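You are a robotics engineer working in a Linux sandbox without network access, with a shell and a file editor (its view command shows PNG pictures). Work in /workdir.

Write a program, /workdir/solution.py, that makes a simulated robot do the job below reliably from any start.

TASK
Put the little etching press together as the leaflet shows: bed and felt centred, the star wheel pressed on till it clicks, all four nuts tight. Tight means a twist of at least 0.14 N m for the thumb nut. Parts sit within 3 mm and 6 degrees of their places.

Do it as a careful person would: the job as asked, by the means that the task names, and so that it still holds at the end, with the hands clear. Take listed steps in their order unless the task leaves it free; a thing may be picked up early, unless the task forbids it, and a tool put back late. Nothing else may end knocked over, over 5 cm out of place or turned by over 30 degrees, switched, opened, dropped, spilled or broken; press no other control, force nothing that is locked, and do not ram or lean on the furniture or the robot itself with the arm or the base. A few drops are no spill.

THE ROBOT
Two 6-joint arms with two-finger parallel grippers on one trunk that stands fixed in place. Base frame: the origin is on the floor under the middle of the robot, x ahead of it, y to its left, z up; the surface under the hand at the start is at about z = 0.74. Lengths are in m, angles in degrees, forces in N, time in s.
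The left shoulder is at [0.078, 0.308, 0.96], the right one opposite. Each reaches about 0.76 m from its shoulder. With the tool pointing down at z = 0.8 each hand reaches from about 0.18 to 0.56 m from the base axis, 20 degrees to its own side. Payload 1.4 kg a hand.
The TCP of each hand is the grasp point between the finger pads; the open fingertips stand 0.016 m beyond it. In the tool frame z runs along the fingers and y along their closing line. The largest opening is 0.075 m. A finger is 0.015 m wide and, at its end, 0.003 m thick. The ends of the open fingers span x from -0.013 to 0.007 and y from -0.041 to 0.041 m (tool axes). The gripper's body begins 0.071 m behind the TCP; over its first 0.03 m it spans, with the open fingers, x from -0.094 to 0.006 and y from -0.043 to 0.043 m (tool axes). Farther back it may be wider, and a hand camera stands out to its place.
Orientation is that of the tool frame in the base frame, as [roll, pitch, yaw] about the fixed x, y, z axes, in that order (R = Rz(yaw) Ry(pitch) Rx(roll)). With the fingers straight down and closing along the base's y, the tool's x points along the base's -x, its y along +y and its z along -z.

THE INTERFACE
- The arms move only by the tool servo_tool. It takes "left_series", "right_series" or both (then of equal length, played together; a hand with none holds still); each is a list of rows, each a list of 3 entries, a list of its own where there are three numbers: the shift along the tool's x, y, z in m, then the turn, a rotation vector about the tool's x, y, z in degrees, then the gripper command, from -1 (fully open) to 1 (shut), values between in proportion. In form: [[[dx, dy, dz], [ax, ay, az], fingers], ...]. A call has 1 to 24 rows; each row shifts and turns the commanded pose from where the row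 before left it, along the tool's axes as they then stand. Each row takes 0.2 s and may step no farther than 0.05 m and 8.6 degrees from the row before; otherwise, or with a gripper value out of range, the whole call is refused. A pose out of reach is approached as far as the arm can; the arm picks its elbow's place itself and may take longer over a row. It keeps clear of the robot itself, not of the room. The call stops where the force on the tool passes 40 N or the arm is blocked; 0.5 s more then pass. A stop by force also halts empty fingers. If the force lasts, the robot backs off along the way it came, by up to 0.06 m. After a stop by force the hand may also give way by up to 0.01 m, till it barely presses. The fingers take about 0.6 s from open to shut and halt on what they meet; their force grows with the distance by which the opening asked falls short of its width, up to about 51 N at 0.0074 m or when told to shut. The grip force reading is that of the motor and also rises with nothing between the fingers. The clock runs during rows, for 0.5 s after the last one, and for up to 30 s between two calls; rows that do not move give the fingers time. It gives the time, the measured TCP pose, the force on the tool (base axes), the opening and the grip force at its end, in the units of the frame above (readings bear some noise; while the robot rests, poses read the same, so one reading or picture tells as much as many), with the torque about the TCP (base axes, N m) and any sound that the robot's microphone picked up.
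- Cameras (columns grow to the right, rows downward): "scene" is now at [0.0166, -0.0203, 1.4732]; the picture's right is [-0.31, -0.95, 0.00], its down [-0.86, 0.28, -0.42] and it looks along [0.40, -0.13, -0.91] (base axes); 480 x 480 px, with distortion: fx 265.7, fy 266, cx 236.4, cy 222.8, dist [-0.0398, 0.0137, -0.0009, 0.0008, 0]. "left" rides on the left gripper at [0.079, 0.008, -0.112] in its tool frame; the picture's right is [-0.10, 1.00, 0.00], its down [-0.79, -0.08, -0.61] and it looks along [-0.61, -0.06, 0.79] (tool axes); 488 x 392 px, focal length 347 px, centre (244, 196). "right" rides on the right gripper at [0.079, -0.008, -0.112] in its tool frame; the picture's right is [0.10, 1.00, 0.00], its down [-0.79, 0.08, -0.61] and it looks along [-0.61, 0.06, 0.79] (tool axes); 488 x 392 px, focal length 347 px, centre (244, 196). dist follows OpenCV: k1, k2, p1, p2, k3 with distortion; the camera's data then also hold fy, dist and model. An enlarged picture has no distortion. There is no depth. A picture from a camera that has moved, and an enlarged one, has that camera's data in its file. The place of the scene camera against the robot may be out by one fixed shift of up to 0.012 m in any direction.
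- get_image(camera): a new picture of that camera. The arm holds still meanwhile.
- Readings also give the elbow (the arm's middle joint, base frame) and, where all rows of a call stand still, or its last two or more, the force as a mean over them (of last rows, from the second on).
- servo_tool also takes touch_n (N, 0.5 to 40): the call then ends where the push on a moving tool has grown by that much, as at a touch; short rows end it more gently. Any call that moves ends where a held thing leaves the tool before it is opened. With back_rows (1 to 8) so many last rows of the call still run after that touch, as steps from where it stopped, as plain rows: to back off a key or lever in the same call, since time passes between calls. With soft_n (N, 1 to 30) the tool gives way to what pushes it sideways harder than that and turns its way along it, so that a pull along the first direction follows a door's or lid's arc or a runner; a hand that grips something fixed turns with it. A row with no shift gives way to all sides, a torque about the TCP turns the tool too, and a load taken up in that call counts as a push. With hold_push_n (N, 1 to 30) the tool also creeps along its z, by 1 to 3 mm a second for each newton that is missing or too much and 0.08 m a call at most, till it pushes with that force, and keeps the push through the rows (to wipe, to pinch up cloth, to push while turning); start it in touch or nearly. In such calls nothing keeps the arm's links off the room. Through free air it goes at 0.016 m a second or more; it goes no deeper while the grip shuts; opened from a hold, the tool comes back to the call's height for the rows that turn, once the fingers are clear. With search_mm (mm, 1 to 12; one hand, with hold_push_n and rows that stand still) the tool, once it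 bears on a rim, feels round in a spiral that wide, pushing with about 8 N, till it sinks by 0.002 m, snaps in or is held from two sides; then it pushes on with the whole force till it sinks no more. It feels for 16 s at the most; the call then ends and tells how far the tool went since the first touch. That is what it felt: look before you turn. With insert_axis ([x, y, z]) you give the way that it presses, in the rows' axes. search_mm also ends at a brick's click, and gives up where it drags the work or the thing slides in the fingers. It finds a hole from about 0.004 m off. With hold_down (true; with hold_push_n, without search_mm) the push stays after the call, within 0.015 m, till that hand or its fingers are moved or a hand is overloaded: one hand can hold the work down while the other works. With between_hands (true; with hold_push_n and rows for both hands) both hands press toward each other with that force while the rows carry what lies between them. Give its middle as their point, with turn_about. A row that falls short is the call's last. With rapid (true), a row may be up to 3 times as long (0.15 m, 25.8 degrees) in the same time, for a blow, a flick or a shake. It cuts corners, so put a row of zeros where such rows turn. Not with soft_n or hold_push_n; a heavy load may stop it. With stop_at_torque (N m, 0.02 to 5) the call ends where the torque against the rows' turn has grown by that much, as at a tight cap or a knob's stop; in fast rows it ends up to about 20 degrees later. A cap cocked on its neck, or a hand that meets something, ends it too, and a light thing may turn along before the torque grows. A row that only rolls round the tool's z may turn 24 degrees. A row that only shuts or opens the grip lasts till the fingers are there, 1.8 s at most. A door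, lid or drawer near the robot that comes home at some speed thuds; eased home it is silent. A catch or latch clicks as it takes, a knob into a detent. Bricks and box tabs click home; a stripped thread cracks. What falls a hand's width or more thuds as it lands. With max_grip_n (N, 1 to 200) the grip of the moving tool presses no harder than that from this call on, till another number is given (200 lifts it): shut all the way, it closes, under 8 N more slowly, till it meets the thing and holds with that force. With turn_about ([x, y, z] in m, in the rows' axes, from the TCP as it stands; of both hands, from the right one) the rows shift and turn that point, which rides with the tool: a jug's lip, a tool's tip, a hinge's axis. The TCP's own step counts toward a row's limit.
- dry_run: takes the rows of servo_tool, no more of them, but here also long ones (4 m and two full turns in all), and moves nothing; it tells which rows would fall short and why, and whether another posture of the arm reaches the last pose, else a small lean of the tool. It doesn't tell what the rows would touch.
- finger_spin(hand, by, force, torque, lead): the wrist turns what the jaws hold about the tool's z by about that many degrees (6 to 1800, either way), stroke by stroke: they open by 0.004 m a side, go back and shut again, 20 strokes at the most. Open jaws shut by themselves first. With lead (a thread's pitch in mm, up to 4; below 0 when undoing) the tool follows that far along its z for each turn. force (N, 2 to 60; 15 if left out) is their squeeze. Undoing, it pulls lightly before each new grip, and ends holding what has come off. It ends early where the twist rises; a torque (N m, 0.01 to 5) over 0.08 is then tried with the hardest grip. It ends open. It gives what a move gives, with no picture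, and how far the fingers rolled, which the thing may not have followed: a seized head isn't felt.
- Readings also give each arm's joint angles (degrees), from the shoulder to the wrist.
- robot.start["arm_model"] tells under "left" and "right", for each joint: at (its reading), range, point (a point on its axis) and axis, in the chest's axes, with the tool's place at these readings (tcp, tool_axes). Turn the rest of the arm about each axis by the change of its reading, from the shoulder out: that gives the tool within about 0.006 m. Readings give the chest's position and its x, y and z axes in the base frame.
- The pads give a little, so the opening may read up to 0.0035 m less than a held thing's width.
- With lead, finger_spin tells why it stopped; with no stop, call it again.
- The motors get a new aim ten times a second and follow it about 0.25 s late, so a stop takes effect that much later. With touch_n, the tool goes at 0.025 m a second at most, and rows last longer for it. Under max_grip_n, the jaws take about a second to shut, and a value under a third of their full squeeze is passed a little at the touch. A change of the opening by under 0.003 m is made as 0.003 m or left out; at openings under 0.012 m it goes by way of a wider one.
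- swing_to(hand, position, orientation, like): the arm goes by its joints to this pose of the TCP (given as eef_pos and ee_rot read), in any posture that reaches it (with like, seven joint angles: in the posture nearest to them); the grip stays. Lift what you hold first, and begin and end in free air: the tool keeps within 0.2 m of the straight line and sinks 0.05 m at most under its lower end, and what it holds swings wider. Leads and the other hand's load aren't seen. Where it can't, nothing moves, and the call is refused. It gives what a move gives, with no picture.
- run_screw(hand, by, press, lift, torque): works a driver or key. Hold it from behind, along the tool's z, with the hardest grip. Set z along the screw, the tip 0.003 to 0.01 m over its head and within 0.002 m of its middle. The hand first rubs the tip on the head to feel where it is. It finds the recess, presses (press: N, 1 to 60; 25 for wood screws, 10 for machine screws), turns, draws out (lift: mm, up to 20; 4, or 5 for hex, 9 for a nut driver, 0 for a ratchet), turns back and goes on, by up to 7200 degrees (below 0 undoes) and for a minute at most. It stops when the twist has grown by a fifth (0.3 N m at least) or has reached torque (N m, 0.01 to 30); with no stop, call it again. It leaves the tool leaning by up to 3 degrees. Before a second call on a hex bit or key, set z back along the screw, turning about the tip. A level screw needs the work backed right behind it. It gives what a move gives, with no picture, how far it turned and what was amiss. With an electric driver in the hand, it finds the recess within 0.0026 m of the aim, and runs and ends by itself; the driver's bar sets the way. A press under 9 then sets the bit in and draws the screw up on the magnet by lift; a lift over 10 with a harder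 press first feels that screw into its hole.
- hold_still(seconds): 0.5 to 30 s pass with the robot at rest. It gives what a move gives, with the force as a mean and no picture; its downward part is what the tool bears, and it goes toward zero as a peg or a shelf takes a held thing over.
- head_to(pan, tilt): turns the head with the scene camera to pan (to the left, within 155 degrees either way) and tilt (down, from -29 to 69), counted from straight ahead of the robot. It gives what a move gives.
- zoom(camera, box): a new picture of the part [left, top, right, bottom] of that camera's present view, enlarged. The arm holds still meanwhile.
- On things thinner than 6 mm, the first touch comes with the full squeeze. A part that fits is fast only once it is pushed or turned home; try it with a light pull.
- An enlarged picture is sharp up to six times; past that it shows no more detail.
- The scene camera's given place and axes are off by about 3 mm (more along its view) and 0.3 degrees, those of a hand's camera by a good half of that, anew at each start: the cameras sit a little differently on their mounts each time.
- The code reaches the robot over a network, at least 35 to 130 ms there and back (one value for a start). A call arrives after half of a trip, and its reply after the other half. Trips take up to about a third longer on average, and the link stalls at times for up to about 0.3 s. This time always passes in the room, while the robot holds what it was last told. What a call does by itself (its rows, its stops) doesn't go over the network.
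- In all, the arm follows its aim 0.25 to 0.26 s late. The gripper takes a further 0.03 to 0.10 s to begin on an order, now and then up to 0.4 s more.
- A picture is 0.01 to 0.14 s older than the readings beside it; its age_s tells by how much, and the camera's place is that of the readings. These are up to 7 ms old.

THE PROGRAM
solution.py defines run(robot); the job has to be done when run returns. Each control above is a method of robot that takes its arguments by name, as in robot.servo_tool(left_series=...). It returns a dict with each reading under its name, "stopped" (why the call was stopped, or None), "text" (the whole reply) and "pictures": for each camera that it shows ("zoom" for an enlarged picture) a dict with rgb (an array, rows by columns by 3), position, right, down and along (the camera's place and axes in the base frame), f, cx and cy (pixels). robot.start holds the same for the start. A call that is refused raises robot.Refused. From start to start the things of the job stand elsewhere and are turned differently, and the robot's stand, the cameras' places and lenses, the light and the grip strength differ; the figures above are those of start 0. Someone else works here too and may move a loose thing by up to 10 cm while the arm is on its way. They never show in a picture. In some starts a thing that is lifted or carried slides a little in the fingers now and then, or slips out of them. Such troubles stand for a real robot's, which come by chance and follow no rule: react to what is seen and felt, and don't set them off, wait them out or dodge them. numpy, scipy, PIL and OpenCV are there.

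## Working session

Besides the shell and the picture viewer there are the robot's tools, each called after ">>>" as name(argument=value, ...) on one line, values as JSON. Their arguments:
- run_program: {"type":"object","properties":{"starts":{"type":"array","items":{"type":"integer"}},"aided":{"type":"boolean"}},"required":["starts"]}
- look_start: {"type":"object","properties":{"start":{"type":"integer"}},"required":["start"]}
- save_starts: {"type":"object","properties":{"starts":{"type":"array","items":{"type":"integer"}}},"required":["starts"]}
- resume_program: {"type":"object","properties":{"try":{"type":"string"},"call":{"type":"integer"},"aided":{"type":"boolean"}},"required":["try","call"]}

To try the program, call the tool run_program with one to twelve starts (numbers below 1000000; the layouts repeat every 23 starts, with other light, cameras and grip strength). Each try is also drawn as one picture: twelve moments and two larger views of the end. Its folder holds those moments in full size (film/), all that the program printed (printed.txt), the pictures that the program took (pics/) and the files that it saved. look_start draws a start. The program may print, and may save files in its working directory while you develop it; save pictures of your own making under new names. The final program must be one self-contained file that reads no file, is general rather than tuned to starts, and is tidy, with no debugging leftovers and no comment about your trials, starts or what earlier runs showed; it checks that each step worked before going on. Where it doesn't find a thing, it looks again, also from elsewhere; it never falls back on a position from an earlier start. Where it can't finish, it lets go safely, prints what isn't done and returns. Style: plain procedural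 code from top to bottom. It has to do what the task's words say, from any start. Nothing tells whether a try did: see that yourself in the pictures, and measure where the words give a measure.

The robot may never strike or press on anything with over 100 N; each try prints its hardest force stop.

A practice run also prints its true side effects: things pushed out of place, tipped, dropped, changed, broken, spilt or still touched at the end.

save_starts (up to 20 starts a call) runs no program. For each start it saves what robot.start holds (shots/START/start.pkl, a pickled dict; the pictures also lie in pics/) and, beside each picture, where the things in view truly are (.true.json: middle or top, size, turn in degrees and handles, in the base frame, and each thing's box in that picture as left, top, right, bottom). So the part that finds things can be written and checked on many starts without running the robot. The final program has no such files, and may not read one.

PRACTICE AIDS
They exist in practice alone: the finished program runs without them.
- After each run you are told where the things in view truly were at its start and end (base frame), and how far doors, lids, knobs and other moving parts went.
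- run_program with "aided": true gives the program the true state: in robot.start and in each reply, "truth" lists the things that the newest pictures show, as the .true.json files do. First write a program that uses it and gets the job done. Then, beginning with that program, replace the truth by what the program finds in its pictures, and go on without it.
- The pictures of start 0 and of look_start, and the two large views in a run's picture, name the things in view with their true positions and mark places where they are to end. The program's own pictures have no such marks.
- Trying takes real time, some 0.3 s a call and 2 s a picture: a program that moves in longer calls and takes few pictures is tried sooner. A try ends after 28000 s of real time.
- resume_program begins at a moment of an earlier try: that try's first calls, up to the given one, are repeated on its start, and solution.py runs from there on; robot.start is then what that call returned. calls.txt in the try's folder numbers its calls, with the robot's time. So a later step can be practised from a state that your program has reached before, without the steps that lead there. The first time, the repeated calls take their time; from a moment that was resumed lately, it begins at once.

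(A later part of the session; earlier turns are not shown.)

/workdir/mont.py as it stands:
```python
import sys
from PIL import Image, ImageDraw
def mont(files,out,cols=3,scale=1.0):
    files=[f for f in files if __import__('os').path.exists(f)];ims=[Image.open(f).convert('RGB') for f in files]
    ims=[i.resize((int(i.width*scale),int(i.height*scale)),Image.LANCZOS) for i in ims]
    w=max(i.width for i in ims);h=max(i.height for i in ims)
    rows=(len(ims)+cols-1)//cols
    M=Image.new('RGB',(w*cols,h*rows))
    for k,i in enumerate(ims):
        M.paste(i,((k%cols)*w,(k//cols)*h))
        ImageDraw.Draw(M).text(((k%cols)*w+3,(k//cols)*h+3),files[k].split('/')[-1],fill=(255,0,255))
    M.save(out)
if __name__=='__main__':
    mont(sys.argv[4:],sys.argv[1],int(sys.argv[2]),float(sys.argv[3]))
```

```bash
cd /workdir; awk -F'[][ ]' '$2>=845 && $2<=1045' runs/046_start55/printed.txt | grep -vE "see .* (base|cheek|drive|guide|bridge)|TEXT|arrive" | cut -c1-170 | head -70; echo ...; awk -F'[][ ]' '$2>=1975 && $2<=2130' runs/046_start55/printed.txt | grep -E "grip|set_aside|STOP|TROUBLE|release|register|put_down" | cut -c1-170 | head -40
```

```text
[845 t1480]    see left nut True 0.82 n154 s0.3 [-0.3  0.   0.4 -0.   0.  -0.1] 
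[846 t1480]    see scene nut False 0.80 n25 s0.5 [-2.2 -0.5  2.8 -0.   0.   0. ] 
[846 t1480] measure True nut miss [ -1.1   0.5 -16.4   0.   -0.1   0. ] in hand [  -0.   -1.   14. -138. -106.   12.] 
[848 t1483]    see left nut True 0.83 n159 s0.3 [-0.2  0.   0.2 -0.  -0.1 -0. ] 
[849 t1483]    see scene nut True 0.84 n27 s0.3 [-4.3 -1.1  6.3 -0.1  0.1  0. ] 
[849 t1483] measure True nut miss [  0.2  -0.6 -11.9   0.1   0.    0. ] in hand [  -0.   -1.   14. -138. -106.   12.] 
[850 t1486] line_up miss [  0.2  -0.4 -11.5   0.2   0.2   0. ] 
[851 t1487]    slide left miss [ 0.4 -0.  -2.7  0.3  0.1 -0. ] F [-2.3  0.2 -0.6]
[851 t1487] enter True side 0 miss [ 0.3 -0.1 -9.2  0.3  0.   0. ] 
[852 t1487]    see left nut True 0.82 n159 s1.0 [-0.3  0.   0.2 -0.   0.6 -0.1] 
[853 t1487]    see scene nut True 0.85 n29 s0.5 [-4.4 -1.   6.4 -0.1  0.2  0. ] 
[853 t1487] measure True nut miss [  0.2  -0.4 -10.    0.3  -0.3   0. ] in hand [  -0.   -1.   14. -137. -106.   12.] 
[853 t1487] lower True drop 6.5 miss [  0.2  -0.4 -10.    0.3  -0.3   0. ] 
[856 t1495]   STOP servo_tool stopped in row 4 (left hand): touch
[856 t1495]    slide left miss [ 0.1 -0.2  8.4 -0.1 -0.2 -0. ] F [ 4.6 -2.2  1.8]
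[856 t1495] pull 0.6 [ 4.6 -2.2  1.8] [-0.1  0.2  0.6  0.1  0.2  0. ]
[859 t1499]    slide left miss [-0.8  0.5  1.8  0.1  0.2  0. ] F [ 0.3  0.2 -2.6]
[860 t1499]    see left nut True 0.72 n207 s0.8 [ 0.   1.2  0.6  0.2  0.4 -0.5] 
[861 t1499]    see scene nut True 0.78 n32 s1.0 [ 1.7 -0.1 -3.6 -0.1  0.2 -0.2] 
[861 t1499] measure True nut miss [ 0.5 -0.7  0.7 -0.3 -0.4  0. ] in hand  
[861 t1499] release 2 [('nut', array([ 0.5, -0.7, -6.8, -0.3, -0.4,  0. ]))] 
[861 t1499] checkpoint nut
[864 t1507]    see left nut True 0.81 n207 s1.5 [-1.1  0.9  0.9 -2.4 -2.1  0.4] 
[865 t1508]    slide left miss [ 0.3 -2.3  1.  -0.6  0.2 -0.1] F [-0.7 -0.7 -0.1]
[867 t1510]    see left nut True 0.81 n197 s1.6 [-0.7  1.1 -0.2  0.1  0.2  0.2] 
[869 t1514]   STOP servo_tool stopped in row 7 (left hand): touch
[869 t1514]    slide left miss [ 0.1 -0.4 -4.2 -0.1 -0.1 -0.1] F [-2.3  0.7 -0.2]
[870 t1516]    slide left miss [-1.   0.  -0.6  0.1  0.2 -0. ] F [-1.3 -0.2 -2.2]
[870 t1516] grip nut left False cost 10.7 open 41.6 hold [ -2.   4.  15.  55. 154. -22.] lean 38 
[870 t1516] checkpoint nut
[873 t1519]    see left nut True 0.84 n219 s0.3 [-0.4 -0.4  0.5 -0.   0.  -0.1] 
[874 t1520]    slide left miss [ 1.5  1.1  2.7  0.1 -0.5  0.2] F [ 0.1  1.3 -2.9]
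[876 t1522]    see left nut True 0.80 n206 s1.1 [-0.3  0.9  0.1  0.1  0.1  0.1] 
[878 t1526]   STOP servo_tool stopped in row 6 (left hand): touch
[878 t1526]    slide left miss [ 1.2 -1.6 -5.4 -0.4  0.1 -0.2] F [-1.9 -0.9 -0.2]
[879 t1528]    slide left miss [-0.8  0.6 -0.4  0.   0.2 -0. ] F [-0.3  0.1 -2.5]
[879 t1528] grip nut left False cost 11.3 open 45.6 hold [ -2.   4.  15.  55. 154. -22.] lean 38 
[879 t1528] checkpoint nut
[882 t1530]    see left nut True 0.83 n215 s0.3 [ 0.1  1.3  0.4 -0.  -0.   0.1] 
[883 t1532]    slide left miss [ 0.3 -1.   0.5  0.5 -0.2 -0. ] F [ 0.1 -0.4 -2.1]
[885 t1534]    see left nut True 0.82 n219 s0.6 [ 0.1 -0.3  0.1  0.  -0.   0. ] 
[887 t1538]   STOP servo_tool stopped in row 7 (left hand): touch
[887 t1538]    slide left miss [ 0.1 -0.7 -5.1 -0.1  0.4 -0.2] F [-6.   0.4  5.5]
[888 t1540]    slide left miss [-2.8  2.1 -1.3  0.2  0.9  0.1] F [-0.1  1.  -2.6]
[888 t1540] grip nut left False cost 13.1 open 45.6 hold [ -2.   4.  15.  55. 154. -22.] lean 39 
[888 t1540] checkpoint nut
[891 t1542]    see left nut True 0.82 n202 s0.3 [0.  0.9 0.5 0.1 0.  0. ] 
[892 t1543]    slide left miss [ 0.8 -1.2  1.6 -0.1 -0.  -0.4] F [ 0.3 -0.8 -2. ]
[894 t1546]    see left nut True 0.81 n201 s1.9 [-0.2 -1.2 -0.  -0.   0.  -0.1] 
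[897 t1552]   STOP servo_tool stopped in row 7 (left hand): touch
[897 t1552]    slide left miss [ 0.5 -0.8 -4.7 -0.2 -0.  -0.2] F [-4.3  0.   2.2]
[898 t1553]    slide left miss [-0.9 -0.1 -0.8  0.   0.2 -0. ] F [ 0.2  0.1 -2.2]
[898 t1553] grip nut left False cost 13.1 open 45.6 hold [ -2.   4.  15.  55. 154. -22.] lean 38 
[898 t1553] checkpoint nut
[901 t1556]    see left nut True 0.83 n214 s0.2 [-0.3 -0.7  0.1 -0.1 -0.  -0.2] 
[902 t1557]    slide left miss [ 0.8 -0.7  1.4  0.  -0.3 -0. ] F [ 0.9  0.  -2.8]
[904 t1559]    see left nut True 0.81 n219 s1.8 [ 0.2  0.5 -0.6  0.   0.   0.2] 
[906 t1564]   STOP servo_tool stopped in row 7 (left hand): touch
[906 t1564]    slide left miss [ 0.4 -1.4 -4.9 -0.2  0.  -0.2] F [-8.4  0.   7. ]
[907 t1565]    slide left miss [-3.6  0.3 -0.7  0.4  0.9 -0.2] F [ 0.5 -0.2 -3.3]
[907 t1565] grip nut left False cost 13.1 open 45.6 hold [ -2.   4.  15.  55. 154. -22.] lean 39 
[907 t1565] checkpoint nut
[910 t1568]    see left nut True 0.82 n201 s0.2 [0.4 0.6 0.  0.1 0.1 0. ] 
[911 t1569]    slide left miss [ 0.3  1.4 -0.3  0.2  0.4 -0. ] F [ 0.1 -0.3 -1.5]
[913 t1571]    see left nut True 0.81 n219 s1.1 [-0.3 -0.7 -0.2 -0.1 -0.1  0. ] 
[915 t1575]   STOP servo_tool stopped in row 7 (left hand): touch
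[915 t1575]    slide left miss [ 0.3 -1.3 -5.1 -0.4  0.1 -0.4] F [-3.4 -0.7  1.5]
[916 t1577]    slide left miss [-1.9  0.5 -0.1  0.   0.2 -0.1] F [ 0.1 -0.2 -2.7]
[916 t1577] grip nut left False cost 13.1 open 45.6 hold [ -2.   4.  15.  55. 154. -22.] lean 38 
[916 t1577] checkpoint nut
...
[1982 t3067]   STOP servo_tool stopped in row 7 (left hand): touch
[1983 t3069] grip nut left False cost 11.3 open 45.6 hold [ -2.   4.  15.  55. 154. -22.] lean 38 
[1983 t3069] TROUBLE no headway with the nut ['attempt', 'attempt', 'f', 'mount']
[1994 t3092]   STOP servo_tool stopped in row 7 (left hand): touch
[1995 t3094] grip nut left False cost 11.3 open 45.6 hold [ -2.   4.  15.  55. 154. -22.] lean 39 
[2003 t3105]   STOP servo_tool stopped in row 8 (left hand): touch
[2004 t3107] grip nut left False cost 11.3 open 41.6 hold [ -2.   4.  15.  55. 154. -22.] lean 38 
[2012 t3118]   STOP servo_tool stopped in row 7 (left hand): touch
[2013 t3119] grip nut left False cost 11.3 open 41.6 hold [ -2.   4.  15.  55. 154. -22.] lean 38 
[2021 t3130]   STOP servo_tool stopped in row 7 (left hand): touch
[2022 t3132] grip nut left False cost 11.4 open 45.6 hold [ -2.   4.  15.  55. 154. -22.] lean 39 
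[2030 t3143]   STOP servo_tool stopped in row 8 (left hand): touch
[2031 t3144] grip nut left False cost 11.3 open 45.6 hold [ -2.   4.  15.  55. 154. -22.] lean 38 
[2040 t3157]   STOP servo_tool stopped in row 6 (left hand): touch
[2041 t3159] grip nut left False cost 11.3 open 45.6 hold [ -2.   4.  15.  55. 154. -22.] lean 38 
[2050 t3172]   STOP servo_tool stopped in row 7 (left hand): touch
[2051 t3173] grip nut left False cost 11.3 open 45.6 hold [ -2.   4.  15.  55. 154. -22.] lean 38 
[2059 t3184]   STOP servo_tool stopped in row 8 (left hand): touch
[2061 t3186]   STOP servo_tool stopped in row 1 (left hand): the force on the tool passed its limit at 40 N (the readings are from after the stop)
[2063 t3189] grip nut left False cost 11.4 open 41.6 hold [ -2.   4.  15.  55. 154. -22.] lean 39 
[2072 t3202]   STOP servo_tool stopped in row 7 (left hand): touch
[2073 t3203] grip nut left False cost 11.3 open 45.6 hold [ -2.   4.  15.  55. 154. -22.] lean 38 
[2081 t3214]   STOP servo_tool stopped in row 8 (left hand): touch
[2082 t3216] grip nut left False cost 11.3 open 45.6 hold [ -2.   4.  15.  55. 154. -22.] lean 38 
[2090 t3227]   STOP servo_tool stopped in row 7 (left hand): touch
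[2091 t3228] grip nut left False cost 11.3 open 41.6 hold [ -2.   4.  15.  55. 154. -22.] lean 38 
[2099 t3239]   STOP servo_tool stopped in row 8 (left hand): touch
[2100 t3240] grip nut left False cost 11.4 open 41.6 hold [ -2.   4.  15.  55. 154. -22.] lean 38 
[2109 t3254]   STOP servo_tool stopped in row 8 (left hand): touch
[2110 t3255] grip nut left False cost 11.3 open 41.6 hold [ -2.   4.  15.  55. 154. -22.] lean 38 
[2118 t3266]   STOP servo_tool stopped in row 8 (left hand): touch
[2119 t3268] grip nut left False cost 11.4 open 41.6 hold [ -2.   4.  15.  55. 154. -22.] lean 38 
[2127 t3279]   STOP servo_tool stopped in row 8 (left hand): touch
[2128 t3280] grip nut left False cost 11.4 open 45.6 hold [ -2.   4.  15.  55. 154. -22.] lean 38 
```

```bash
cd /workdir; python3 mont.py /tmp/m.png 3 0.9 runs/046_start55/v_0864_* runs/046_start55/v_0867_* runs/046_start55/v_0885_* runs/046_start55/pics/000_scene.png; awk -F'[][ ]' '$2>=2128 && $2<=2230' runs/046_start55/printed.txt | grep -E "grip|set_aside|TROUBLE|release|register|put_down|limit" | cut -c1-170 | head; grep -n "limit at" runs/046_start55/printed.txt | cut -c1-140; sed -n '/^def obstacles/,/^def route/p' src/60*
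```

```text
[2128 t3280] grip nut left False cost 11.4 open 45.6 hold [ -2.   4.  15.  55. 154. -22.] lean 38 
[2137 t3293] grip nut left False cost 11.3 open 45.6 hold [ -2.   4.  15.  55. 154. -22.] lean 38 
[2146 t3305] grip nut left False cost 11.3 open 41.6 hold [ -2.   4.  15.  55. 154. -22.] lean 39 
[2155 t3318] grip nut left False cost 11.4 open 41.6 hold [ -2.   4.  15.  55. 154. -22.] lean 38 
[2165 t3332] grip nut left False cost 11.3 open 45.6 hold [ -2.   4.  15.  55. 154. -22.] lean 38 
[2176 t3349] grip nut left False cost 11.3 open 45.6 hold [ -2.   4.  15.  55. 154. -22.] lean 38 
[2185 t3362] grip nut left False cost 11.3 open 45.6 hold [ -2.   4.  15.  55. 154. -22.] lean 38 
[2194 t3374]   STOP servo_tool stopped in row 2 (left hand): the force on the tool passed its limit at 42 N (the readings are from after the stop)
[2195 t3376] grip nut left True cost 11.3 open 22.4 hold [ -2.   4.  15.  55. 154. -22.] lean 38 
[2217 t3404] release 3 [('nut', array([ 0. , -0.2, -7.2,  0.2,  0.1,  0. ]))] 
89:[85 t209]   STOP servo_tool stopped in row 1 (left hand): the force on the tool passed its limit at 40 N (the readings are from after the
4527:[2061 t3186]   STOP servo_tool stopped in row 1 (left hand): the force on the tool passed its limit at 40 N (the readings are from afte
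4778:[2194 t3374]   STOP servo_tool stopped in row 2 (left hand): the force on the tool passed its limit at 42 N (the readings are from afte
def obstacles(arm, without=()):
    """The shapes and poses of all that an arm has to plan around, but for the table; an empty hand can make way."""
    bodies = [part for part in world.parts if part.found and part not in carried(arm)] + world.boards + world.fixtures
    things = [(body.shape, where(body)) for body in bodies if body not in without] + [(TRUNK, np.eye(4))]
    return things + (shapes_of(other(arm)) if other(arm).load else [])


def apart(shape, poses, second, T, most):
    """How far a shape at each of the poses is from a second shape at T, up to most."""
    result = np.full(len(poses), float(most))
    M = inverse(T) @ poses
    centres = spot(M, (shape.low + shape.high) / 2)
    outside = np.maximum(second.low - centres, centres - second.high).clip(0)
    near = np.flatnonzero(norm(outside) < norm(shape.high - shape.low) / 2 + most)
    for batch in np.array_split(near, len(near) // 200 + 1) if len(near) else ():
        result[batch] = np.minimum(gap(second, apply(M[batch], shape.corners), most).min(1),
                                   gap(shape, apply(inverse(M[batch]), second.probes), most).min(1))
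    return result


def clearance(shape, poses, things, most=15):
    """How far a shape at each of the poses is from the table and from the things, up to most."""
    result = np.minimum(apply(poses, shape.corners)[..., 2].min(1) - TABLE, most)
    for second, T in things:
        alive = np.flatnonzero(result > -3)
        result[alive] = np.minimum(result[alive], apart(shape, poses[alive], second, T, most))
    return result


def trunk_room(arm, tools, u):
    """How much nearer the robot lets the hand and the wrist come to its trunk, and to postures that it has refused."""
    pitch, heading = u[..., 1:4].sum(-1) * RAD, u[..., 0] * RAD
    wrist = np.stack([np.sin(pitch) * np.cos(heading), np.sin(pitch) * np.sin(heading), np.cos(pitch)], -1)
    points = apply(tools, np.array([[90, 0, -128], [-20, 0, -60], [-44, 0, -195], -HAND]))
    points[..., 3, :] -= WRIST * wrist
    rooms = [2 * np.abs(u - barred)[..., :5].max(-1) - 12 for barred in arm.barred]
    return np.min(rooms + [(gap(TRUNK, points, 112.0) - [33, 92, 33, 66]).min(-1)], axis=0)


def leeway(arm, tools):
    """How many degrees the joints keep from their ends, or how many mm the arm from the trunk, at these poses."""
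    u = solve(arm, tools)
    low, high = np.minimum(u, u - arm.error[0]), np.maximum(u, u - arm.error[0])
    ends = np.minimum(np.minimum(low - LOWEST, HIGHEST - high).min(-1), (low[..., 2] - STRAIGHT - 10) / 2)
    return np.minimum(ends, trunk_room(arm, tools, u))


def room_along(arm, joints, most=25, with_load=True):
    """The clearance of the gripper, of what it holds and of the wrist at each of the joint angles."""
    tools, second = forward(arm, joints), shapes_of(other(arm))
    things = obstacles(arm) + ([] if other(arm).load else second)
    room = clearance(gripper_shape(round(max(arm.opening, opening_of(arm.fingers)))), tools, things, most)
    if arm.load and with_load:
        room = np.minimum(room, clearance(arm.load.shape, tools @ arm.load.T, things, most))
    for shape, poses in limbs(arm, joints)[1:]:
        room = np.minimum(room, clearance(shape, poses, second, most))
    return room


def joint_line(arm, a, b):
    """Joint angles from a to b in steps that each fit a row."""
    travel = norm(np.diff(spot(forward(arm, np.linspace(a, b, 7))), axis=0)).max() * 6
    count = int(max(travel / 22, np.abs(b - a)[[0, 4, 5]].sum() / 7.5, np.abs(b - a).max() / 7.5)) + 1
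    return np.linspace(a, b, count + 1)[1:]


def raised(arm, tool, height, inward=0.0):
    """Joint angles for about this pose but higher up and drawn in, leaning outward as far as that needs."""
    out = unit((spot(tool) - SHOULDER * [1, arm.side, 1]) * [1, 1, 0])
    options = np.array([nudge(tool, np.r_[height * Z - (inward + back) * out, np.cross(out, Z) * lean])
                        for back, lean in sorted(itertools.product((0, 15, 30, 60, 90), (0, 6, 12, 20, 30)), key=sum)])
    good = np.flatnonzero(leeway(arm, options) > 3)
    return solve(arm, options[good[0]]) if len(good) else None


def route(arm, goal):
```

View /tmp/m.png

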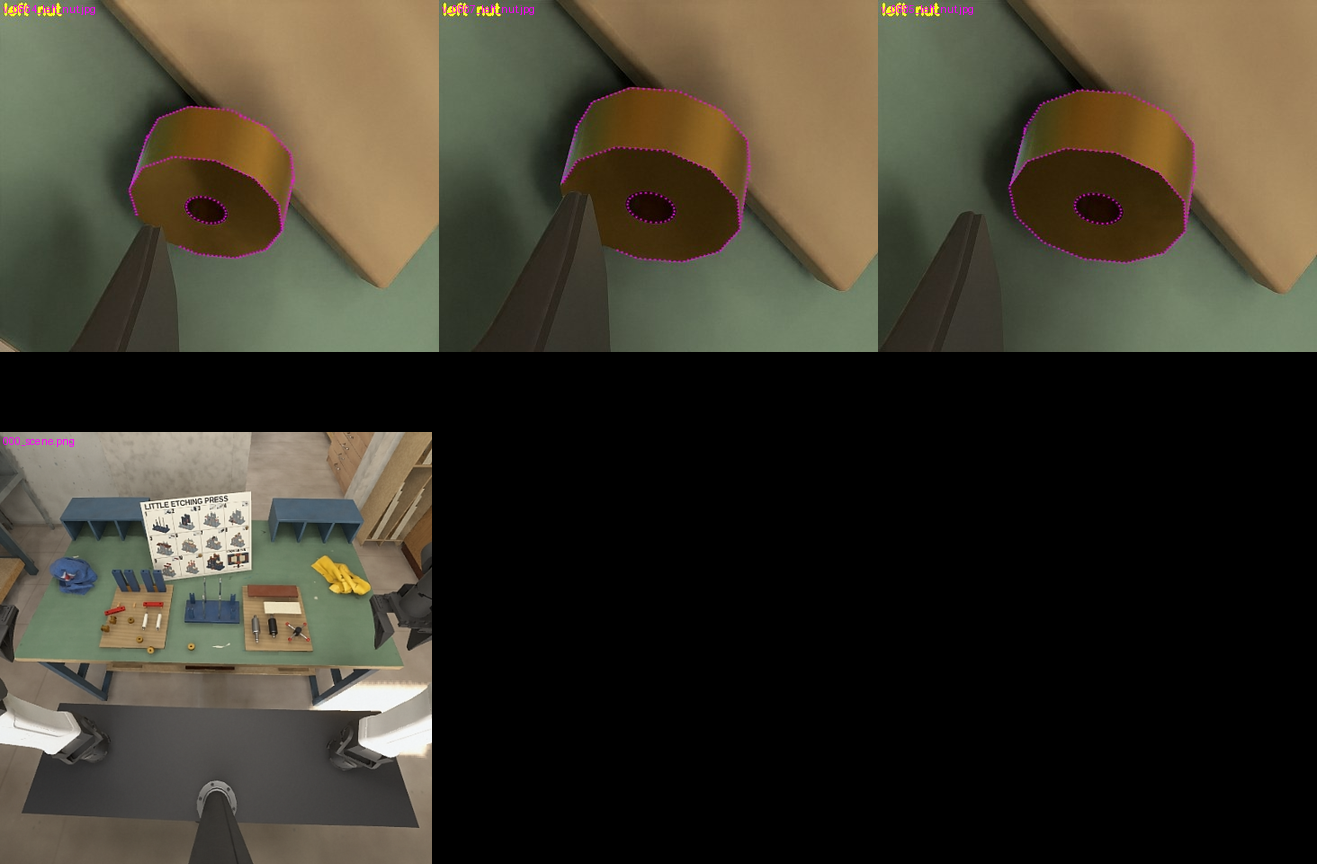

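```bash
cd /workdir; ls; wc -l src/*; diff -r src src_046 && echo same
```

```text
L.sh
S.sh
build.py
dev
ed.py
lint.py
mon.sh
mont.py
pics
runs
shots
solution.py
src
src_033
src_037
src_038
src_040
src_041
src_044
src_046
start0
   214 src/10_geometry.py
   116 src/20_parts.py
    66 src/30_arm.py
   185 src/40_filter.py
   293 src/50_vision.py
   383 src/55_find.py
   337 src/60_motion.py
   213 src/65_survey.py
   257 src/70_grasp.py
   205 src/72_stance.py
   317 src/75_skills.py
   155 src/80_base.py
   282 src/85_seat.py
   242 src/87_fasten.py
   107 src/88_centre.py
    74 src/90_job.py
  3446 total
same
```

```bash
cd /workdir; cat src/70*
```

```text
# ---------------------------------------------------------------- choosing grasps

# How far out from its seat a part first meets the press, and how far out it may be let go.
ENTRY = dict(cheek=139, guide=13, drive=85, bed=55, felt=45, top=40, block=19, bridge=18, nut=8, wheel=13)
DROPS = dict(drive=(0, 18, 22, 26, 30, 34, 38), top=(5, 8), felt=(0, 2, 4), bed=(0, 2), block=(0, 2), guide=(0, 3, 6), nut=(6.5,))
SKEWS = np.array([(0, 0), (8, 0), (-8, 0), (0, 8), (0, -8), (7, 7), (7, -7), (-7, 7), (-7, -7), (16, 0), (-16, 0)])


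def sites(kind):
    """Where a part may be pinched, but for its symmetries: the middle, the closing line, the width and a cost."""
    if kind == 'base':
        return [([78, y * s, z], axis, width, 0) for s in SIGNS for z in (48, 56)
                for y, axis, width in ((35, Y, 9.8), (35, X, 17), (39, X, 17))]
    if kind == 'cheek':
        return [([22.75, 0, z], X, 32.5, 0) for z in (104, 98)] + [([18, 0, z], Y, 16, 2) for z in (100, 60)]
    if kind in ROLLERS:
        return [([0, y, 0], X, 14 if kind == 'guide' else 30, abs(y) / 10)
                for y in dict(guide=(0, 8, 19), top=(0, 8), drive=(0, 8, -8))[kind]]
    if kind == 'wheel':
        return [([0, 0, z], unit([1, 1, 0]), 22, abs(z - 26) / 3) for z in (28, 26)]
    if kind in LAYERS:
        half = SHAPES[kind].high
        return [([x, 0, 0], Y, 2 * half[1], x / 30) for x in (0, 50, 56, 62, 75, 88) if x < half[0] - 7]
    if kind == 'bridge':
        return [([x, 0, z], Y, 16, x / 8 + z / 2) for x in (0, 12) for z in (0, 2)] + [([0, y, 0], Z, 10, 1) for y in (0, 4)]
    if kind == 'block':
        return [([x, 0, z], Y, 23, x / 4 + abs(z - 6) / 6) for x in (0, 4) for z in (9, 5, 0)] + \
            [([0, y, z], X, 20, 2) for y in (0, 9) for z in (10, 5, 0)] + [([0, 0, 0], Z, 28, 1)]
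    return [([0, 0, z], turn(Z, 15)[:3, 0], 23.2, cost) for z, cost in ((2, 0), (4, 0.7), (-1, 3))]


@functools.cache
def grasps(kind):
    """The poses of the tool in a part's frame with which it can be held, with their depths, widths and costs."""
    found = []
    for centre, axis, width, cost in sites(kind):
        a = across(axis)[0]
        around = frame(np.array(centre, float), a, axis, np.cross(a, axis)) @ turn(Y, np.arange(0, 360, 10))
        around = np.concatenate([around, around @ turn(Z, 180)])
        around = around[around[:, 2, 2] < 0] if kind in ROLLERS else around
        for depth, shallowness in ((15, 6), (12, 1.2), (8, 0), (2, 0.2)):
            tools = around @ shift([0.4 * (16 - depth) - 1, 0, -depth])
            if kind in LAYERS and depth == 15:
                # By the very tips, these can be taken off a bare top even with a leaning tool.
                up = -np.sign(tools[:, 2, 2])
                lowest = (fingertips(tools, width)[..., 2] * up).min(0)
                tools = shift((up * (1.4 - SHAPES[kind].high[2] - lowest).clip(0))[:, None] * Z) @ tools
            free = apart(gripper_shape(round(width + 6)), tools, SHAPES[kind], np.eye(4), 3) > 1.8
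            found += [(tool, depth, width, cost + shallowness) for tool in tools[free]]
    return Record(**dict(zip(('poses', 'depths', 'widths', 'costs'), map(np.array, zip(*found)))))


def symmetries(kind, fine=False):
    """All turns of a part that leave it as it is; with fine, all after which it sits in its seat just as well."""
    if kind in ROLLERS:
        spins = turn(Y, np.arange(0, 360, 10))
        return spins if kind == 'drive' else np.concatenate([spins, turn(Z, 180) @ spins])
    if kind == 'nut' or kind == 'wheel' and fine:
        return turn(Z, np.arange(0, 360, 15 if fine else 30))
    return twins(kind, np.eye(4), None)


def way_out(kind):
    """The direction in which a part comes off the press, in the base's frame."""
    return -Y if kind == 'wheel' else Z


def reach_cost(arm, tools, moves=()):
    """A cost for tool poses (infinite if they are out of reach) that also have to be reached after the moves."""
    lean = angle_between(tools[..., :3, 2], -Z)
    margin = np.zeros(lean.shape)
    near = lean < 80
    for move in [0 * Z, *moves]:
        if near.any():
            now = leeway(arm, shift(np.broadcast_to(move, lean.shape + (3,))[near]) @ tools[near])
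            margin[near] = np.where(margin[near] > 0, np.minimum(margin[near], now), now)
            near = margin > 2
    cost = 0.03 * (16 - margin).clip(0) ** 2 + 0.4 * (7 - margin).clip(0) ** 2 + (lean / 35) ** 2
    return np.where(near, cost, np.inf)


def room_cost(tools, widths, things, moves, least=1):
    """A cost for how near the open gripper comes to things at these poses and after the moves; infinite under least."""
    cost = np.zeros(len(tools))
    for width in np.unique(widths.round()):
        some = np.flatnonzero(widths.round() == width)
        shape = gripper_shape(int(min(width + 7, WIDEST)))
        room = clearance(shape, tools[some], things, 7)
        for move in moves:
            free = room > least
            room[free] = np.minimum(room[free], clearance(shape, shift(move) @ tools[some[free]], things, 7))
        cost[some] = np.where(room > least, 0.25 * (7 - room) ** 2, np.inf)
    return cost


def fingertips(tools, widths):
    """The corners of the open fingers' ends."""
    return np.stack([spot(tools, [x, 0, 16]) + s * (np.asarray(widths)[..., None] / 2 + 5) * tools[..., :3, 1]
                     for x in (-5, 7) for s in SIGNS])


def ground_cost(tools, widths):
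    """A cost for how near the gripper comes to the ground, and its fingertips to where they have met something unseen."""
    tips = fingertips(tools, widths)
    floor = ground(tips)
    bulges = tools[..., 2, :] @ np.array([[x, s * y, z, 1] for x, y, z in BULGES for s in SIGNS]).T
    room = np.minimum((tips[..., 2] - floor).min(0), bulges.min(-1) - floor.min(0))
    bumps = sum(3 * np.exp(-(norm(tips - bump) / 9) ** 2).sum(0) for bump in world.bumps)
    return np.where(room > 0.8, 0.25 * (7 - room).clip(0) ** 2 + bumps, np.inf)


def cheapest(costs, count):
    """The indices of so many of the least finite costs."""
    order = np.argsort(costs, axis=None, kind='stable')[:count]
    return order[np.isfinite(costs.flat[order])]


def picks(arm, part, T, costs, enough=12, ignored=()):
    """The best ways to take a part that lies at T, with these costs for its grasps; skewed ones if need be."""
    options, things, found = grasps(part.kind), obstacles(arm, [part, *ignored]), []
    T = max(T, grounded(part.shape, T), key=lambda pose: pose[2, 3]) if part.on is None else T
    usable = np.flatnonzero(np.isfinite(costs))
    pivots = shift(options.depths[usable, None] * Z)
    for skews in (SKEWS[:1], SKEWS[1:] if part.kind not in ROLLERS + ('base', 'cheek') else SKEWS[:0]):
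        if not len(usable) or not len(skews) or found and min(pick.own for pick in found) < 9:
            break
        square = symmetries(part.kind)[:, None] @ options.poses[usable]
        holds = square @ pivots @ turn(np.c_[skews[:, 0], 0 * skews[:, 0], skews[:, 1]])[:, None, None] @ inverse(pivots)
        skew, _, which = np.indices(holds.shape[:3]).reshape(3, -1)
        holds, square = holds.reshape(-1, 4, 4), np.broadcast_to(square, holds.shape).reshape(-1, 4, 4)
        widths = options.widths[usable[which]] + norm(skews[skew]) / 2
        own = reach_cost(arm, T @ holds, [30 * Z]) + norm(skews[skew]) / 3
        own[options.depths[usable[which]] + widths / 2 * np.sin(np.abs(skews[skew, 0]) * RAD) > 15.5] = np.inf
        rough = own + costs[usable[which]] + ground_cost(T @ holds, widths)
        count = len(found)
        for batch in np.array_split(cheapest(rough, 1200), 12):
            room = room_cost(T @ holds[batch], widths[batch], things, [15 * Z, 35 * Z])
            for i, extra in zip(batch, room):
                if extra < np.inf and apart(gripper_shape(round(widths[i] + 6)), shift(np.arange(0, 91, 6)[:, None] * Z)
                                            @ T @ holds[i], part.shape, T, 3).min() > 0.8:
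                    found.append(Record(cost=own[i] + costs[usable[which[i]]] + extra, own=own[i] + extra, arm=arm,
                                        index=usable[which[i]], hold=holds[i], square=square[i], span=widths[i],
                                        width=options.widths[usable[which[i]]]))
            if len(found) >= count + enough:
                break
    return sorted(found, key=lambda pick: pick.cost)


def entry_cost(kind, tools, widths, things, out, least=1):
    """The costs of the room that the gripper has on its way to these poses at a seat, and the heights to let go at."""
    costs, drops = np.full(len(tools), np.inf), np.zeros(len(tools))
    todo = np.arange(len(tools))
    for drop in DROPS.get(kind, [0]):
        moves = [(ENTRY[kind] + 15 - drop) * share * out for share in (0.3, 0.65, 1)]
        cost = room_cost(shift(drop * out) @ tools[todo], widths[todo], things, moves, least) + drop / 3
        better = cost < costs[todo]
        costs[todo[better]], drops[todo[better]] = cost[better], drop
        todo = todo[costs[todo] > drop / 3 + 2]
    return costs, drops


@functools.cache
def ways(kind, number):
    """The poses of the tool in the base's frame that bring a part to a seat, with their grasps and costs."""
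    B, options = shift((TABLE + FEET) * Z), grasps(kind)
    order = list(SEATS)
    things = [(SHAPES['base'], B), (make_shape([box(-400, 400, -400, 400, 0, BOARD + 6)], 400), shift(TABLE * Z))]
    things += [(SWEPT_WHEEL if other_kind == 'wheel' else SHAPES[other_kind], B @ seat)
               for other_kind in order[:order.index(kind) + 1] for i, seat in enumerate(SEATS[other_kind])
               if (other_kind, i) != (kind, number)]
    tools = (SEATS[kind][number] @ symmetries(kind, True))[:, None] @ options.poses
    steep = tools[..., 2, 2] < -dict(nut=0.76, wheel=0.4).get(kind, 0.55)
    tools, index = tools[steep], np.nonzero(steep)[1]
    costs = entry_cost(kind, B @ tools, options.widths[index], things, way_out(kind))[0]
    good = np.isfinite(costs)
    return Record(tools=tools[good], index=index[good], costs=costs[good])


def about_rod(tools, angle):
    """Poses of the tool at a nut, in the base's frame, turned clockwise about the nut's rod."""
    rods = shift(np.sign(spot(tools)) * [*RODS[0], 0])
    return rods @ turn(Z, -np.asarray(angle)) @ inverse(rods) @ tools


def push_lead(arm, u, B):
    """By how many degrees for each newton the joints' aims have to lead, to push the wheel along its shaft."""
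    hub, way = spot(B, spot(SEATS['wheel'][0])), B[..., :3, 1]
    torques = [(np.cross(hub - spot(T), way) * (T[..., :3, :3] @ axis)).sum(-1) for T, axis in zip(links(arm, u), JOINT_AXES)]
    return np.stack(torques, -1) / 1000 / STIFFNESS


def work_cost(arm, kind, B, tools, stroke=60):
    """A cost for reaching these poses of the tool at a seat, with the base at B, and for pushing or turning there."""
    out = (B[..., :3, :3] @ way_out(kind)) * (ENTRY[kind] + 20)
    if kind == 'nut':
        return sum(reach_cost(arm, B @ about_rod(tools, stroke * share), [out]) for share in (0, 0.5, 1))
    costs = reach_cost(arm, B @ tools, [out])
    near = np.isfinite(costs)
    if kind == 'wheel' and near.any():
        u = solve(arm, (B @ tools)[near])
        lead = 32 * push_lead(arm, u, np.broadcast_to(B, near.shape + (4, 4))[near])
        costs[near] += (norm(lead) / 10) ** 2 + (3 - leeway(arm, forward(arm, u + lead))).clip(0)
        bracing = zip(np.moveaxis(brace_costs(other(arm), B), -1, 0), crowding(tools))
        costs += functools.reduce(np.minimum, (reach + crowd for reach, crowd in bracing), 35)
    return costs


def seat_costs(arm, kind, number, B):
    """For each grasp, the cost of taking a part to a seat with it."""
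    way, costs = ways(kind, number), np.full(len(grasps(kind).costs), np.inf)
    np.minimum.at(costs, way.index, way.costs + work_cost(arm, kind, B, way.tools))
    return costs + grasps(kind).costs


def seat_plan(arm, part, number, hold, width):
    """The best turn in its seat for a part that is held so, and the height to let go at; or None."""
    B, seats = where(world.base), SEATS[part.kind][number] @ symmetries(part.kind, True)
    costs = work_cost(arm, part.kind, B, seats @ hold)
    near = cheapest(costs, 40)
    room, drops = entry_cost(part.kind, B @ seats[near] @ hold, np.full(len(near), width), obstacles(arm, [part]),
                             B[:3, :3] @ way_out(part.kind), 0)
    for i in cheapest(costs[near] + room, 1):
        return Record(number=number, seat=seats[near[i]], drop=drops[i], cost=costs[near[i]] + room[i])


def direct_picks(part, number, T):
    """The ways to take a part from the pose T straight to a seat, the best first."""
    found = [pick for arm in world.arms for pick in picks(arm, part, T, seat_costs(arm, part.kind, number, where(world.base)))]
    return sorted(found, key=lambda pick: pick.cost)


@functools.cache
def braces():
    """The poses of the tool, in the base's frame, whose shut fingers hold the press down by a cheek; and their costs."""
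    B = shift((TABLE + FEET) * Z)
    x, y, against, aside, heading = np.array(list(itertools.product(
        (-15.5, 15.5), (-38, 38), (-15, 0, 15, 30), (-25, -12, 0, 12, 25), range(0, 360, 45)))).T
    tools = (shift(np.c_[x, y, 124 + 0 * x]) @ turn(X, -against) @ turn(Y, aside) @ pointing(heading)
             @ shift([-1, 0, -16]))
    things = [(SHAPES['base'], B)] + [(SHAPES['cheek'], B @ seat) for seat in SEATS['cheek']]
    costs = room_cost(B @ shift(8 * Z) @ tools, np.full(len(tools), -7), things, [20 * Z, 45 * Z]) / 2
    costs += (against / 25) ** 2 + (aside / 17) ** 2 + 2 * (against < 0)
    return Record(tools=tools[costs < 6], costs=costs[costs < 6])


def crowding(tools):
    """For each brace and each of these poses of the hand at the wheel, a cost for how near the two hands come."""
    centres, radii = np.array([[90, 0, -128], [-40, 0, -80], [-44, 0, -170], [0, 0, -25]]), np.array([32, 60, 50, 28])
    ways_across = apply(braces().tools, centres)[:, None, :, None] - apply(tools, centres)[:, None]
    return (25 - (norm(ways_across) - radii - radii[:, None]).min((2, 3))).clip(0) ** 2 / 60


def brace_costs(arm, B):
    """For each brace, the cost of reaching it with the base at B."""
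    return reach_cost(arm, B[..., None, :, :] @ braces().tools, [40 * Z]) + braces().costs
```

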